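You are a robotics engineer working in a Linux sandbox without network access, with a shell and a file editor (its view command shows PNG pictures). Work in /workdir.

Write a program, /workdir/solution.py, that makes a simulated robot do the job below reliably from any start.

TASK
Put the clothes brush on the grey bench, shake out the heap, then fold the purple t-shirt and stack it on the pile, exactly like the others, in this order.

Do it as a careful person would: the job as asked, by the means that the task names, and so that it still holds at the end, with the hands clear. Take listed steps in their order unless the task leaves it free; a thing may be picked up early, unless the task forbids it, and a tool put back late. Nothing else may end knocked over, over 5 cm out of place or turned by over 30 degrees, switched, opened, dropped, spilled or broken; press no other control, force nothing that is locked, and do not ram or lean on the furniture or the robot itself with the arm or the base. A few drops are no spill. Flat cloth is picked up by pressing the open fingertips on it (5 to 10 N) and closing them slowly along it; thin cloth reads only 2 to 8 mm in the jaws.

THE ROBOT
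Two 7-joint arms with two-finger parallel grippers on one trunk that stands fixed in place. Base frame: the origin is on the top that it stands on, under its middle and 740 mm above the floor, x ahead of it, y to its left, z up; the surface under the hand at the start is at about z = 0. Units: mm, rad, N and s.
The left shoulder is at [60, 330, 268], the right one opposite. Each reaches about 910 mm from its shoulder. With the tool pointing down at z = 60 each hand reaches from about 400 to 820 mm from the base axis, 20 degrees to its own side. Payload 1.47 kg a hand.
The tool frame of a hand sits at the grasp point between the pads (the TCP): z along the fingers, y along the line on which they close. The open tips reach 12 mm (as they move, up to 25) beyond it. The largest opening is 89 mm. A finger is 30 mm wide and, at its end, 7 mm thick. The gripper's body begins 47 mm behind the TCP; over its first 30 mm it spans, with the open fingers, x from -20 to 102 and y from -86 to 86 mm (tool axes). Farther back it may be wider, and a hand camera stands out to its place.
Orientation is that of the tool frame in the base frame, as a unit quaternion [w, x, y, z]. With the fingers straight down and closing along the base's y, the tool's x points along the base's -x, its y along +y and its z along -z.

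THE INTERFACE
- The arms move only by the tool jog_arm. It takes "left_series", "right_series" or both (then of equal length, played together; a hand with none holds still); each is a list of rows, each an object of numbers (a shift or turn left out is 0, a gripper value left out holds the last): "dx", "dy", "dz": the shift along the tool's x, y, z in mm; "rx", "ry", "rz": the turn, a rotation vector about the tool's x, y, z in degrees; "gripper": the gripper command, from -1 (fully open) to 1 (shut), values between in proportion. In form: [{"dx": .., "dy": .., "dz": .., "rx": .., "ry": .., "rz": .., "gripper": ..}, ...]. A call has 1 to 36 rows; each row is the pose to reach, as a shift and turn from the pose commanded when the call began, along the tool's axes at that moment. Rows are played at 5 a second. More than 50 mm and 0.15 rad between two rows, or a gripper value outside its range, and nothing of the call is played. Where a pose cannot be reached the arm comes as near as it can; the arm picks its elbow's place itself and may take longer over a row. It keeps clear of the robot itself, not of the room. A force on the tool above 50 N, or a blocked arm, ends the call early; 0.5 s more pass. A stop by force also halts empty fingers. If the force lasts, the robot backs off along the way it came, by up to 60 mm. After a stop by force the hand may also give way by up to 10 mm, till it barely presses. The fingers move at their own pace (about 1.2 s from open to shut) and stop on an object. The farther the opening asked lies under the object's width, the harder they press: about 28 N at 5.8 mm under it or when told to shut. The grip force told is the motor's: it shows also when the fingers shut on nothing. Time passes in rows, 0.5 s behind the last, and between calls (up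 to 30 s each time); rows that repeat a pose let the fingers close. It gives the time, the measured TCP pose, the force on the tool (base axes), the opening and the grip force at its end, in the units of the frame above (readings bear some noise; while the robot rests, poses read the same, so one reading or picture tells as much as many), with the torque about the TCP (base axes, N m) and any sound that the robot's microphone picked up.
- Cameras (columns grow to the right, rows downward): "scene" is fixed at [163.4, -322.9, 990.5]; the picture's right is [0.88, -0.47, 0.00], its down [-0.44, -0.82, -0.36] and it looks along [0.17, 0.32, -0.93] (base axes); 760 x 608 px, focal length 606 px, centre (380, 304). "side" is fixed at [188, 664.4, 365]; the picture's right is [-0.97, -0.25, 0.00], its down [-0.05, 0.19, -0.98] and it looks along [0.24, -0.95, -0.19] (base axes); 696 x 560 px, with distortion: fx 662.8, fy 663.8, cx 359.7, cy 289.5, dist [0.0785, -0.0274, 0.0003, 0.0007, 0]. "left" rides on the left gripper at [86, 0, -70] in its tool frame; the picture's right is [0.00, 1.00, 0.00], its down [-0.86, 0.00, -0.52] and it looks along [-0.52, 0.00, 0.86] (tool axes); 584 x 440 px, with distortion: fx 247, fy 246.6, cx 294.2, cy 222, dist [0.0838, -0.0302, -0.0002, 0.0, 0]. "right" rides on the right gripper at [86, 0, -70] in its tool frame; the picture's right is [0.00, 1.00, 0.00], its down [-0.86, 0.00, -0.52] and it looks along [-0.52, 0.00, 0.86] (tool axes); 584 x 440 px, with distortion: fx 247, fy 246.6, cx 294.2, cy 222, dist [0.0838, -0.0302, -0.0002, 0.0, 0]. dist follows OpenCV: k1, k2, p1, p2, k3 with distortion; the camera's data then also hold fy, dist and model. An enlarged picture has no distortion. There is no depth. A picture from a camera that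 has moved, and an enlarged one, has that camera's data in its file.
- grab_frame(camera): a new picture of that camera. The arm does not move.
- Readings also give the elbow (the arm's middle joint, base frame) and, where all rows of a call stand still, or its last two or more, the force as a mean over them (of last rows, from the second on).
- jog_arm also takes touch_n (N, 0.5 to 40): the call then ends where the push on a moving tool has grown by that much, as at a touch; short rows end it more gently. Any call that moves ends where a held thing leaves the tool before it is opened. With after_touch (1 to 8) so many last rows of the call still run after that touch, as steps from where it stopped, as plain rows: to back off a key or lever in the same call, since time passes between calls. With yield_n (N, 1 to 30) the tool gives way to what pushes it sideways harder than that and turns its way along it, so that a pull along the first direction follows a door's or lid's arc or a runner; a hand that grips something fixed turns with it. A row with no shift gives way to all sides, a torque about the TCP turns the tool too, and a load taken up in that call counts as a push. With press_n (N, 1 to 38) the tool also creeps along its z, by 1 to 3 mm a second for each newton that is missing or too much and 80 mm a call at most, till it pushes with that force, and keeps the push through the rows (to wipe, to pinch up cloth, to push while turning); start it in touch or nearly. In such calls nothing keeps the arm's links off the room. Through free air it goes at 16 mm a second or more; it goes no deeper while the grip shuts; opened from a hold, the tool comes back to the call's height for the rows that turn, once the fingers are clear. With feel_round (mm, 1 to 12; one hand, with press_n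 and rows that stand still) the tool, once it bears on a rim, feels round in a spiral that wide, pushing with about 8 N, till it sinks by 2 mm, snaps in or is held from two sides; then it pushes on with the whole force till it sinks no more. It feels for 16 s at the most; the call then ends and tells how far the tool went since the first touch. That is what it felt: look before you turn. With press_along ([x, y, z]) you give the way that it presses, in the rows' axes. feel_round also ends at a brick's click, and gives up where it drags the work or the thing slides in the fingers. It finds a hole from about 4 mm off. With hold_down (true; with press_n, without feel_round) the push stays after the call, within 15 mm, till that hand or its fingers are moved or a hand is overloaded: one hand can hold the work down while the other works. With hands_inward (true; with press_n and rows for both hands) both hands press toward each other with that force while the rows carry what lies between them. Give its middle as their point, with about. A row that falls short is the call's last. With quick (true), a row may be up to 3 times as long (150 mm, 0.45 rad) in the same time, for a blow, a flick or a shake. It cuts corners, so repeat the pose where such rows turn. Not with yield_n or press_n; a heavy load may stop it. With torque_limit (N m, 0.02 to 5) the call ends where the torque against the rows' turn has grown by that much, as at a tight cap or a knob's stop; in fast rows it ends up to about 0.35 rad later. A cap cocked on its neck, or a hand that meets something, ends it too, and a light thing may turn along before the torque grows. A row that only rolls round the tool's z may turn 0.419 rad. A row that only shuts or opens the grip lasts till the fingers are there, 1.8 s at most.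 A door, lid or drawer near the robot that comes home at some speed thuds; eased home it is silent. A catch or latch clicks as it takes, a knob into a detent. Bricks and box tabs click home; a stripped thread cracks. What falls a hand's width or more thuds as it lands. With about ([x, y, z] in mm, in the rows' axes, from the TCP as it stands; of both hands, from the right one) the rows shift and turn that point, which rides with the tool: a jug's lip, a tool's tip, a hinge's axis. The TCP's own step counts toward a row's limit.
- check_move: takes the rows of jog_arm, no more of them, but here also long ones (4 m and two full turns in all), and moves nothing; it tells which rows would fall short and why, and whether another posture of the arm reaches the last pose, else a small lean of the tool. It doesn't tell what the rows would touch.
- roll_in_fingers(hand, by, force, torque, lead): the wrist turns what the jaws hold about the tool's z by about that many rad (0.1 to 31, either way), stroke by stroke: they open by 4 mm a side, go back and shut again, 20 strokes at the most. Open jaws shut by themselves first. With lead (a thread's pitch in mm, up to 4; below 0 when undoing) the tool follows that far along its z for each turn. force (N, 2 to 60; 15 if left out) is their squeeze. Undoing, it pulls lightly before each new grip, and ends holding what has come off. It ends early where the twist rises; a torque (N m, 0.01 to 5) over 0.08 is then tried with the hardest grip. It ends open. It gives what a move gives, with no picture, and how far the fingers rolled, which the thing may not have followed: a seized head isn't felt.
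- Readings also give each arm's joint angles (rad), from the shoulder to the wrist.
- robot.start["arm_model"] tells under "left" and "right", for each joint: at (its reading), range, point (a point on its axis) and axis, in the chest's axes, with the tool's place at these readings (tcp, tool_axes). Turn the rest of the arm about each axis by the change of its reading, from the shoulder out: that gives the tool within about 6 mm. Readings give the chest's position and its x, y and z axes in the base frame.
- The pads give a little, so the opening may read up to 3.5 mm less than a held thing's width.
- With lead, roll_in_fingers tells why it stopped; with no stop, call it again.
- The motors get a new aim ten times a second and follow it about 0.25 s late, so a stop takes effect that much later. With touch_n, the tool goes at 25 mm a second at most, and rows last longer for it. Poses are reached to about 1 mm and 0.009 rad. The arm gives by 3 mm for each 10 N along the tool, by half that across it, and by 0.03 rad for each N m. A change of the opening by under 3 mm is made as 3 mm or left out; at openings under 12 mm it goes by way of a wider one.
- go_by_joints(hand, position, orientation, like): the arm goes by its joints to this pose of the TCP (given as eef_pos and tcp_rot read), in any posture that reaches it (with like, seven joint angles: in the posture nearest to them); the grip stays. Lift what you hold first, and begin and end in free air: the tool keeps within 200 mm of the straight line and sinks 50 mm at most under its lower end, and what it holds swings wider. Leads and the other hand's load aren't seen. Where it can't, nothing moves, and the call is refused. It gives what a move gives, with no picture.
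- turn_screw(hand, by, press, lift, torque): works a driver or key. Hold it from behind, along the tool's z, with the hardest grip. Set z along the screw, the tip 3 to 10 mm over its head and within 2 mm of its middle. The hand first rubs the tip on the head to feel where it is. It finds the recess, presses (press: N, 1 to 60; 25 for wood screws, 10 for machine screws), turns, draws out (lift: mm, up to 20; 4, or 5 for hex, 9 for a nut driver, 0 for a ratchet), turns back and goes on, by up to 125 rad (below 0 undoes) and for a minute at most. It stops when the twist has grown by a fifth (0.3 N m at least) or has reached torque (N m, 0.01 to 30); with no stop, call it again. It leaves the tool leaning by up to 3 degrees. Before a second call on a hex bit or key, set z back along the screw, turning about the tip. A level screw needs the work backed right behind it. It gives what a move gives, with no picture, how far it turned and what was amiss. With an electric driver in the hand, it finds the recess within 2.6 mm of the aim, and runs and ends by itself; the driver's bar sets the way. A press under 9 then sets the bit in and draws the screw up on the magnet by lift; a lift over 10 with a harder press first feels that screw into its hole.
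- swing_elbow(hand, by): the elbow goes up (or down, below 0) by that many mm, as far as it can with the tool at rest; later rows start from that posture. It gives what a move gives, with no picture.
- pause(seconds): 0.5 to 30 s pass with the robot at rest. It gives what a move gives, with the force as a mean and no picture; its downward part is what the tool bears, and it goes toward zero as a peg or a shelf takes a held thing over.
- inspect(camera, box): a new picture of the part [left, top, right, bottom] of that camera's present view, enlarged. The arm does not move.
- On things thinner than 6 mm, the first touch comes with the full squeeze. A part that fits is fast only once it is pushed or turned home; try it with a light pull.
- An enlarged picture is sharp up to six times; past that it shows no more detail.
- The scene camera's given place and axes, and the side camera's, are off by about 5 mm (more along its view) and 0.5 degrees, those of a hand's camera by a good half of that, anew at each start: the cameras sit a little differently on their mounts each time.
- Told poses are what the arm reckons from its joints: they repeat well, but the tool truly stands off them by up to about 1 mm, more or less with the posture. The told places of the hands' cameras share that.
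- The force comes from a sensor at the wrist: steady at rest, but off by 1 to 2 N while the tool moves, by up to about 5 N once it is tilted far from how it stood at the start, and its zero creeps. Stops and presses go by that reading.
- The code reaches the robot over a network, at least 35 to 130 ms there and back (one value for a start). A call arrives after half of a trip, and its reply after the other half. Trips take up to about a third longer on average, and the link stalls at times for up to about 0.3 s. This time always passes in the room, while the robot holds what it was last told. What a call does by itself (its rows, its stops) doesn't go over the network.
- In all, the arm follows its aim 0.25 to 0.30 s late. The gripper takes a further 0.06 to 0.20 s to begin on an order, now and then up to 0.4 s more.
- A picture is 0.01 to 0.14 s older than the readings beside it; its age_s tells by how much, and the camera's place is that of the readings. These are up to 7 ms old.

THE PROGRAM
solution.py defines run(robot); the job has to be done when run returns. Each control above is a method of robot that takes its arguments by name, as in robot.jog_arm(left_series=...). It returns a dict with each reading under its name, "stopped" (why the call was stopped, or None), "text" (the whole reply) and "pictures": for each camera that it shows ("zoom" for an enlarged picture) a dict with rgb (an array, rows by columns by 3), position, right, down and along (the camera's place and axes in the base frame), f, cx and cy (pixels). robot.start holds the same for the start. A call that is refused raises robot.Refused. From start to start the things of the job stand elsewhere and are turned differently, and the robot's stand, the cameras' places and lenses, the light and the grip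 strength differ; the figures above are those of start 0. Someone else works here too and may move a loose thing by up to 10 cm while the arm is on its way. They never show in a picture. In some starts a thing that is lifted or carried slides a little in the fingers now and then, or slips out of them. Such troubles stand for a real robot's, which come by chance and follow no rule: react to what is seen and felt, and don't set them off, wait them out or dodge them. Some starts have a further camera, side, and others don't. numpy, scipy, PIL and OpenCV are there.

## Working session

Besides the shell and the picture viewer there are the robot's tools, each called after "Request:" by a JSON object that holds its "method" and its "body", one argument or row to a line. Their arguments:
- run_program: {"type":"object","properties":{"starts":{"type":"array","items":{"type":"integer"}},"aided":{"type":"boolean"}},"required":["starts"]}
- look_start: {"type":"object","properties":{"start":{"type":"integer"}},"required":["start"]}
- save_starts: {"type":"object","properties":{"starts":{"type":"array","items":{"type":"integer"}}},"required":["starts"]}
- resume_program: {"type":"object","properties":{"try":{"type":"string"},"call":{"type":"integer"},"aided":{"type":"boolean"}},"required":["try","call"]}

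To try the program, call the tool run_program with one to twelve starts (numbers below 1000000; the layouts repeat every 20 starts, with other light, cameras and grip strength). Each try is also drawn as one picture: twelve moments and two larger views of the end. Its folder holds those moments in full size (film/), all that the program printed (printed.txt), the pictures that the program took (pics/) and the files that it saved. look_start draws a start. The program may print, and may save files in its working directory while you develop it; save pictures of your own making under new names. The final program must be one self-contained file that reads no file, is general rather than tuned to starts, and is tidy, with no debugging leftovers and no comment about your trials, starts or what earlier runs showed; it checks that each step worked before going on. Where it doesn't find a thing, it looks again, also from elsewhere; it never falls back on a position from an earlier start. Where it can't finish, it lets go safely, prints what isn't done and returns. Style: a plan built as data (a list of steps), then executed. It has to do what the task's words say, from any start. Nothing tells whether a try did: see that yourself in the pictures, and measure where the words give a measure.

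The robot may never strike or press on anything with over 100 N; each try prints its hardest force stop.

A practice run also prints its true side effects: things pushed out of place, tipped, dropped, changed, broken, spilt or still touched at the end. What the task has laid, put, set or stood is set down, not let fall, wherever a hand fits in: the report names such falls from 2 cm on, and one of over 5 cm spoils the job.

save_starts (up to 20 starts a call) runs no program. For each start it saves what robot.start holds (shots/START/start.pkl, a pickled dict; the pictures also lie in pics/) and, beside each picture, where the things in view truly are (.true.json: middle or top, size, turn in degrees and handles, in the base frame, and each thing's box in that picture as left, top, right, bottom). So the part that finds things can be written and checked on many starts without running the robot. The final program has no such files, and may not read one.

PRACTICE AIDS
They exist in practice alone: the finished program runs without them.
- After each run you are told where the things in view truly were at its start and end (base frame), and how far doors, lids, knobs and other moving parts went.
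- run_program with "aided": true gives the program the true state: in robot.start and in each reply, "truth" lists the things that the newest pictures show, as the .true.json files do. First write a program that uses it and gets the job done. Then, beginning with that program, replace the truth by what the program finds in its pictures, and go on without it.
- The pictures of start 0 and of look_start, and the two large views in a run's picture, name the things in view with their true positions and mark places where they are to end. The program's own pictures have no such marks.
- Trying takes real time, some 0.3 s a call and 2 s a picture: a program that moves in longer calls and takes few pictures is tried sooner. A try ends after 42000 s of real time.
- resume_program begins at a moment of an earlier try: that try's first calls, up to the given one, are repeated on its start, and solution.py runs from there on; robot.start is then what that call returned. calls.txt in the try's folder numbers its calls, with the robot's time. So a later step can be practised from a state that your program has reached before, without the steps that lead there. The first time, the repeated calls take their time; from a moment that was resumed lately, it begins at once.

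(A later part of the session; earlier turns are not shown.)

```bash
cd /workdir && wc -l dev/p*.py dev/dbg.py dev/e9.py && ls runs | tail -30
```

```text
  401 dev/p1.py
  183 dev/p2.py
  239 dev/p3.py
  687 dev/p4.py
  123 dev/dbg.py
   31 dev/e9.py
 1664 total
013_start20
013_start21
013_start22
013_start23
013_start24
013_start25
013_start26
013_start27
013_start28
013_start30
013_start33
013_start38
014_start0
014_start1
014_start13
014_start17
014_start19
014_start2
015_start40
015_start42
015_start43
015_start44
015_start47
015_start49
015_start52
015_start53
015_start55
015_start56
015_start57
015_start59
```

```bash
cd /workdir && cat dev/p1.py
```

```text
"""Put the clothes brush on the bench, shake out the purple t-shirt, fold it and stack it on the pile.

All lengths are mm and all angles degrees, in the robot's base frame.
"""
import contextlib
import itertools
import math
import re
from dataclasses import dataclass

import cv2
import numpy as np
from scipy.spatial import cKDTree
from scipy.spatial.transform import Rotation, Slerp


class Trouble(Exception):
    """A step did not work."""


# ---------------------------------------------------------------- plane geometry

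def direction(angle):
    return np.stack([np.cos(np.radians(angle)), np.sin(np.radians(angle))], axis=-1)


def bearing(vector):
    vector = np.asarray(vector)
    return np.degrees(np.arctan2(vector[..., 1], vector[..., 0]))


def length(vector):
    return np.linalg.norm(vector, axis=-1)


def wrap(angle, about=0.0, period=360.0):
    return about + (angle - about + period / 2) % period - period / 2


def turned(points, angle):
    c, s = direction(angle)
    return np.asarray(points) @ np.array([[c, s], [-s, c]])


@dataclass
class Box:
    """A rectangle seen from above; size[0] is measured along its angle."""
    middle: np.ndarray
    size: tuple
    angle: float

    def at(self, along, across=0.0):
        return self.middle + turned([along, across], self.angle)

    def local(self, points):
        return turned(np.asarray(points) - self.middle, -self.angle)

    def corners(self):
        return np.array([self.at(a * self.size[0] / 2, b * self.size[1] / 2)
                         for a, b in ((1, 1), (1, -1), (-1, -1), (-1, 1))])

    def distance(self, points):
        """How far points lie outside the rectangle; below zero inside it."""
        beyond = np.abs(self.local(points)) - np.array(self.size) / 2
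        return length(np.maximum(beyond, 0)) + np.minimum(beyond.max(axis=-1), 0)


# ---------------------------------------------------------------- the arms and the room
# A pose is [x, y, z, heading, lean, tilt, slant, opening] of the point between the fingertips. The
# heading is the side on which the hand camera stands, so the jaws close across it. The lean tips the
# fingers away from the shoulder, which lengthens the reach and draws the camera back from the wall.
# The tilt tips them toward the heading. The slant tips them to its left, and so lowers the right one.

HANDS = ("left", "right")
SIDE = {"left": 1, "right": -1}
SHOULDER = {hand: np.array([60.0, 330.0 * SIDE[hand], 268.0]) for hand in HANDS}
FOOT_RADIUS, FOOT_HEIGHT = 72.0, 330.0
TIP = 22.0                      # fingertips beyond the TCP
FINGER = 7.0                    # thick, at its end
FINGER_REACH = ([15, 30, 45, 60, 75, 89], [24.7, 24.6, 23.1, 20.6, 16.9, 12.0])     # opening, tips beyond the TCP
WIDE_OPEN = 89.0
UPRIGHT = {"tilt": 0, "slant": 0}
WRIST_BACK, WRIST_IN, WRIST_REACH = 269.0, 76.0, (185.0, 632.0)
UPPER_ARM, FOREARM, ELBOW_ROOM = 298.0, 351.0, 140.0
ROLL_RANGE = 150.0              # heading to either side of the arm's own direction
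HULL = np.array([               # balls around the hand: tool x, y, z from the fingertips, and radius
    [0, 0, -20, 18], [0, 58, -85, 30], [0, -58, -85, 30], [92, 0, -95, 36], [0, 0, -160, 52], [0, 0, -285, 62]])
FINGERS_DOWN = Rotation.from_euler("x", 180, degrees=True)
BENCH_SIZE = (780.0, 1380.0)
SHELF_DEPTH, SHELF_HEIGHT = 315.0, 690.0
FAST, STEADY, SLOW = 110.0, 48.0, 25.0      # mm a row
JAW_STEP = 11.0                             # mm of opening a row


def outward(hand, position):
    return bearing(np.asarray(position)[..., :2] - SHOULDER[hand][:2])


def orientation(hand, poses):
    out = outward(hand, poses)
    angles = np.stack([out, -poses[..., 4], poses[..., 3] - out], axis=-1)
    return Rotation.from_euler("ZYZ", angles, degrees=True) * FINGERS_DOWN * tipped(poses[..., 5:7])


def tipped(tilt_and_slant):
    return Rotation.from_euler("XY", np.asarray(tilt_and_slant)[..., ::-1], degrees=True)


def heading_along(hand, position, axis):
    """Of the two headings along an axis, the one that rolls the wrist less."""
    return float(wrap(axis, outward(hand, position) + 10, 180))


@dataclass
class Room:
    """The edges of the bench. Walls stand behind it and to its right, and a shelf hangs over it."""
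    near: float
    back: float
    right: float
    left: float

    def beyond(self, places):
        """How far places lie off the bench."""
        x, y = places[..., 0], places[..., 1]
        return np.maximum.reduce([self.near - x, x - self.back, self.right - y, y - self.left])

    def leeway(self, hand):
        """How far an elbow may stray to the side."""
        return min(150, SHOULDER[hand][1] - self.right - 135)

    def margins(self, hand, poses):
        """What is left of the arm's reach and of its distance from the room: as it folds up, and as it stretches out."""
        turns = orientation(hand, poses)
        flange = poses[:, :3] - SHOULDER[hand] - turns.apply([0, 0, WRIST_BACK])
        fingers, out = turns.apply([0, 0, 1]), flange[:, :2] / length(flange[:, :2])[:, None]
        ahead = length(flange[:, :2]) + WRIST_IN * fingers[:, 2]
        up = flange[:, 2] - WRIST_IN * (fingers[:, :2] * out).sum(axis=1)
        stretch = np.hypot(ahead, up)
        bend = np.arccos(np.clip((stretch ** 2 + UPPER_ARM ** 2 - FOREARM ** 2) / (2 * stretch * UPPER_ARM), -1, 1))
        elbow_y = SHOULDER[hand][1] + UPPER_ARM * np.cos(np.arctan2(up, ahead) + bend) * out[:, 1]
        x, y, z = (poses[:, :3, None] + turns.as_matrix() @ HULL[:, :3].T).transpose(1, 0, 2)
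        shelf = np.maximum(self.back - SHELF_DEPTH - x, SHELF_HEIGHT - z)
        other_foot = np.sqrt((x - SHOULDER[hand][0]) ** 2 + (y + SHOULDER[hand][1]) ** 2 + np.maximum(z - FOOT_HEIGHT, 0) ** 2)
        clear = np.minimum.reduce([self.back - 8 - x, y - self.right - 8, shelf, other_foot - FOOT_RADIUS]) - HULL[:, 3]
        return (np.minimum(stretch - WRIST_REACH[0], elbow_y - self.right - ELBOW_ROOM),
                np.minimum(WRIST_REACH[1] - stretch, clear.min(axis=1)))

    def lean(self, hand, poses):
        """For each pose the lean nearest to its own that fits, and the margin there."""
        poses = np.atleast_2d(np.asarray(poses, float))
        changes = np.array(sorted(range(-30, 91, 2), key=abs), float)
        trial = np.repeat(poses, len(changes), axis=0)
        trial[:, 4] = np.clip(trial[:, 4] + np.tile(changes, len(poses)), -20, 90)
        folding, stretching = (margin.reshape(len(poses), -1) for margin in self.margins(hand, trial))
        margin = np.minimum(folding, stretching)
        margin[np.outer(np.where(folding[:, 0] < 0, 1, -1), changes) > 0] = -math.inf
        best = np.arange(len(poses)), np.argmax(np.minimum(margin, 0), axis=1)
        return trial[:, 4].reshape(margin.shape)[best], margin[best]

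    def strain(self, hand, place, heading, z=5.0):
        """How awkward it is to set both fingertips down at a place; infinite where they can't be."""
        lean, margin = (value[0] for value in self.lean(hand, [*place, z, heading, 0, 0, 0]))
        roll = wrap(heading - outward(hand, place))
        slant = abs(lean * math.sin(math.radians(roll)))
        crowded = length(place) < 130 or min(length(place - SHOULDER[other][:2]) for other in HANDS) < 160
        if margin < 0 or crowded or lean > 44 or slant > 9 or abs(roll) > ROLL_RANGE:
            return math.inf
        return abs(lean) + 2 * slant


def round_the_shoulder(hand, poses):
    """A straight run of poses, bent outward where it cuts close to the arm's own shoulder."""
    offsets = poses[:, :2] - SHOULDER[hand][:2]
    radii = length(offsets)
    least = np.minimum(np.linspace(radii[0], radii[-1], len(poses)), 330)
    poses[:, :2] += offsets * np.maximum(least / radii - 1, 0)[:, None]
    return poses


def changed(values, names, change):
    """A copy of a vector with the named entries of a waypoint put in."""
    values = values.copy()
    for name, index in names.items():
        if name in change:
            values[index] = change[name]
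    return values


class Linkage:
    """An arm's joints. The robot follows the tool with the least change of them, so the elbow creeps sideways."""

    def __init__(self, hand, start):
        model = start["arm_model"][hand]
        self.hand, self.zero, self.axes = hand, np.array(model["at"]), np.array(model["axis"])
        self.points = np.array([*model["point"], model["tcp"]]) + [0, 0, SHOULDER[hand][2]]
        self.tool = Rotation.from_matrix(np.transpose(model["tool_axes"])).as_matrix()

    def forward(self, angles):
        """A point of each joint and the TCP, the joints' axes, and the tool's axes."""
        turns = list(itertools.accumulate(Rotation.from_rotvec(self.axes * (angles - self.zero)[:, None]).as_matrix(), np.matmul))
        links = np.einsum("nij,nj->ni", turns, np.diff(self.points, axis=0))
        return np.cumsum([self.points[0], *links], axis=0), np.einsum("nij,nj->ni", turns, self.axes), turns[-1] @ self.tool

    def follow(self, angles, position, turn):
        for _ in range(4):
            points, axes, tool = self.forward(angles)
            error = [*(position - points[-1]) / 300, *Rotation.from_matrix(turn.as_matrix() @ tool.T).as_rotvec()]
            rates = np.vstack([np.cross(axes, points[-1] - points[:-1]).T / 300, axes.T])
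            step = rates.T @ np.linalg.solve(rates @ rates.T + 1e-3 * np.eye(6), error)
            angles = angles + step / max(1, np.abs(step).max() / 0.2)
        return angles

    def drift(self, angles):
        """How far the elbow stands aside of the arm's direction, and how far the shoulder is turned off it."""
        points, _, tool = self.forward(np.asarray(angles))
        out = outward(self.hand, points[-1] - 247 * tool[:, 2])
        return (abs((points[3] - SHOULDER[self.hand])[:2] @ direction(out + 90)),
                abs(math.degrees(angles[0]) + SIDE[self.hand] * out))


class Arms:
    """Moves the hands through waypoints. A waypoint is a dict of the values that change."""
    POSE = {"place": slice(0, 2), "z": 2, "heading": 3, "lean": 4, "tilt": 5, "slant": 6, "opening": 7}
    BAR = {"place": slice(0, 2), "z": slice(2, 4), "angle": 4, "width": 5, "slant": 6, "opening": 7}

    def __init__(self, robot):
        self.robot = robot
        self.now = robot.start
        self.linkages = {hand: Linkage(hand, robot.start) for hand in HANDS}
        self.room = None
        self.opening = dict.fromkeys(HANDS, WIDE_OPEN)
        self.tilt_and_slant = dict.fromkeys(HANDS, (0.0, 0.0))
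        self.holding = set()

    def tcp(self, hand):
        w, x, y, z = self.now[hand + "_tcp_rot"]
        return np.array(self.now[hand + "_eef_pos"], float), Rotation.from_quat([x, y, z, w])

    def gap(self, hand):
        return self.now[hand + "_finger_gap"]

    def pose(self, hand):
        position, turn = self.tcp(hand)
        tip = position + turn.apply([0, 0, TIP])
        turn = turn * tipped(self.tilt_and_slant[hand]).inv()
        fingers, out = turn.apply([0, 0, 1]), outward(hand, tip)
        lean = math.degrees(math.atan2(fingers[:2] @ direction(out), -fingers[2]))
        upright = Rotation.from_euler("YZ", [lean, -out], degrees=True) * turn
        heading = out + bearing(upright.apply([1, 0, 0]))
        return np.array([*tip, heading, lean, *self.tilt_and_slant[hand], self.opening[hand]])

    def bar(self):
        """Both hands as the ends of a bar: middle, both heights, angle from right to left, width, slant, opening."""
        left, right = self.pose("left"), self.pose("right")
        span = left[:3] - right[:3]
        return np.array([*(left[:2] + right[:2]) / 2, left[2], right[2], wrap(bearing(span), 90), length(span), *left[6:]])

    def unwind(self, hand, position, turn):
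        """Go to a pose of the TCP with the elbow up and the wrist in the middle of its range."""
        out = outward(hand, position - turn.apply([0, 0, 247]))
        roll = wrap(bearing(turn.apply([0, 1, 0])) + 90 - out)
        self.now = self.robot.go_by_joints(
            hand=hand, position=position.tolist(), orientation=np.roll(turn.as_quat(), 1).tolist(),
            like=[-SIDE[hand] * math.radians(out), -0.2, 0, 1.9, 0, 1.4, SIDE[hand] * math.radians(roll)])

    def wound(self, hand, angles, position, turn):
        """Above 1 where the elbow has crept too far, and the hand is in free air to set that right."""
        aside, off = self.linkages[hand].drift(angles)
        return max(aside / self.room.leeway(hand) / 0.5, off / 55) * (position[2] > 120 and turn.apply([0, 0, 1])[2] < -0.72)

    def keep_elbow_up(self, hand):
        """Else the elbow would meet the wall or the other arm in the end."""
        position, turn = self.tcp(hand)
        with contextlib.suppress(self.robot.Refused):
            if self.linkages[hand].drift(self.now[hand + "_joint angles"])[0] > 95 and hand in self.holding:
                self.now = self.robot.swing_elbow(hand=hand, by=200)
            if self.wound(hand, self.now[hand + "_joint angles"], position, turn) > 0.85:
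                self.unwind(hand, position, turn)

    def move(self, paths, speed=FAST, **options):
        """Play a list of waypoints for each hand named in paths."""
        here = {hand: self.pose(hand) for hand in paths}
        legs = []
        for step in itertools.zip_longest(*paths.values(), fillvalue={}):
            goal = {hand: changed(here[hand], self.POSE, {"lean": 0, **change}) for hand, change in zip(paths, step)}
            for hand, pose in goal.items():
                pose[3] = wrap(pose[3], outward(hand, pose))
            legs.append(({hand: round_the_shoulder(hand, np.linspace(here[hand], goal[hand], 24)) for hand in paths},
                         min(change.get("speed", speed) for change in step)))
            here = goal
        return self.play(legs, **options)

    def carry(self, path, speed=STEADY, **options):
        """Play waypoints of the bar between the hands; the hands turn with it."""
        first = here = self.bar()
        start = {hand: self.pose(hand) for hand in HANDS}
        legs = []
        for change in path:
            goal = changed(here, self.BAR, change)
            bars = np.linspace(here, goal, 24)
            level = np.sqrt(np.maximum(bars[:, 5] ** 2 - (bars[:, 2] - bars[:, 3]) ** 2, 1))
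            half = direction(bars[:, 4]) * level[:, None] / 2
            leg = {}
            for index, hand in enumerate(HANDS):
                place = bars[:, :2] + SIDE[hand] * half
                heading = start[hand][3] + bars[:, 4] - first[4]
                out = outward(hand, place - WRIST_BACK * np.sin(np.radians(bars[:, 6:7])) * direction(heading + 90))
                lean_and_tilt = np.linspace([0, 0] if legs else start[hand][4:6], 0, len(bars))
                leg[hand] = np.column_stack([place, bars[:, 2 + index], np.clip(heading, out - ROLL_RANGE, out + ROLL_RANGE),
                                             lean_and_tilt, bars[:, 6:]])
            legs.append((leg, change.get("speed", speed)))
            here = goal
        return self.play(legs, **options)

    def rows(self, legs):
        """Cut legs, each a dense run of poses with a speed, into rows of TCP position, turn and opening."""
        last = {hand: (*self.tcp(hand), self.opening[hand]) for hand in legs[0][0]}
        rows = []
        for leg, speed in legs:
            tracks, cost = {}, 1e-4
            for hand, poses in leg.items():
                poses = poses.copy()
                poses[:, 4] = self.room.lean(hand, poses)[0]
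                turns = Rotation.concatenate([last[hand][1], orientation(hand, poses[1:])])
                positions = np.vstack([last[hand][0], poses[1:, :3] - turns[1:].apply([0, 0, TIP])])
                swing = (turns[:-1].inv() * turns[1:]).magnitude() / (0.3 if speed > STEADY else 0.135)
                cost = np.maximum(cost, np.maximum(length(np.diff(positions, axis=0)) / speed, swing))
                tracks[hand] = positions, turns, last[hand][2], poses[-1, 7]
            spent = np.concatenate([[0], np.cumsum(cost)])
            count = math.ceil(max(spent[-1], *(abs(goal - start) / JAW_STEP - 0.5 for *_, start, goal in tracks.values())))
            for number, mark in enumerate(np.linspace(0, spent[-1], count + 1)[1:], 1):
                for hand, (positions, turns, start, goal) in tracks.items():
                    done = JAW_STEP * (number + 0.5) >= abs(goal - start)
                    last[hand] = (np.array([np.interp(mark, spent, axis) for axis in positions.T]), Slerp(spent, turns)(mark),
                                  goal if done else start + math.copysign(JAW_STEP * (number + 0.2), goal - start))
                rows.append(dict(last))
        return rows

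    def send(self, rows, options):
        series = {}
        for hand in rows[0]:
            origin, turn = self.tcp(hand)
            series[hand + "_series"] = [
                dict(zip(("dx", "dy", "dz", "rx", "ry", "rz", "gripper"),
                         map(float, [*turn.inv().apply(position - origin), *(turn.inv() * goal).as_rotvec(degrees=True),
                                     1 - 2 * opening / WIDE_OPEN])))
                for position, goal, opening in (row[hand] for row in rows)]
        self.now = self.robot.jog_arm(**series, **options)

    def play(self, legs, **options):
        """Run the legs and check the outcome. Returns whether a wanted touch ended them early."""
        rows = self.rows(legs)
        if max(speed for _, speed in legs) > STEADY:
            options["quick"] = True
        for hand, (_, _, opening) in rows[-1].items():
            self.opening[hand], self.tilt_and_slant[hand] = opening, legs[-1][0][hand][-1, 5:7]
            if opening > 0:
                self.holding.discard(hand)
        for _ in range(len(rows) // 3 + 8):
            count = self.one_call(rows)
            self.send(rows[:count], options)
            why = self.now["stopped"]
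            if any(self.gap(hand) < 0.8 for hand in self.holding):
                raise Trouble("what was held slipped out of the fingers")
            if why and "left the tool" not in why:
                if "touch_n" in options:
                    return True
                raise Trouble(f"the arm was stopped: {why}")
            if "press_n" in options:
                return False
            rows = self.left_over(rows, count, bool(why))
            for hand in legs[0][0]:
                self.keep_elbow_up(hand)
            if not rows:
                return False
        raise Trouble("a hand does not get to its place")

    def one_call(self, rows):
        """How many rows can be played before an elbow has to be seen to."""
        angles = {hand: np.array(self.now[hand + "_joint angles"]) for hand in rows[0]}
        for count, row in enumerate(rows[:36], 1):
            for hand, (position, turn, _) in row.items():
                angles[hand] = self.linkages[hand].follow(angles[hand], position, turn)
                if count > 1 and self.wound(hand, angles[hand], position, turn) > 1:
                    return count
        return count

    def left_over(self, rows, count, stopped):
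        """The rows still to be played after a call. If one fell short, those after it are shifted by as much."""
        offsets = np.array([[self.tcp(hand)[0] - row[hand][0] for hand in row] for row in rows[:count]])
        away = length(offsets).max(axis=1)
        short = [int(re.findall(r"\d+", note)[0]) for name, note in self.now.items() if "out of reach" in name]
        if stopped:
            return rows[int(np.argmin(away)):]
        if not short:
            return rows[count - 1:] if len(rows) > count else []
        index = min(short) - 1
        if away[index] > 40:
            raise Trouble("a hand does not get to its place")
        return [{hand: (position + offset, turn, opening) for (hand, (position, turn, opening)), offset in zip(row.items(), offsets[index])}
                for row in rows[index + 1:]]
```

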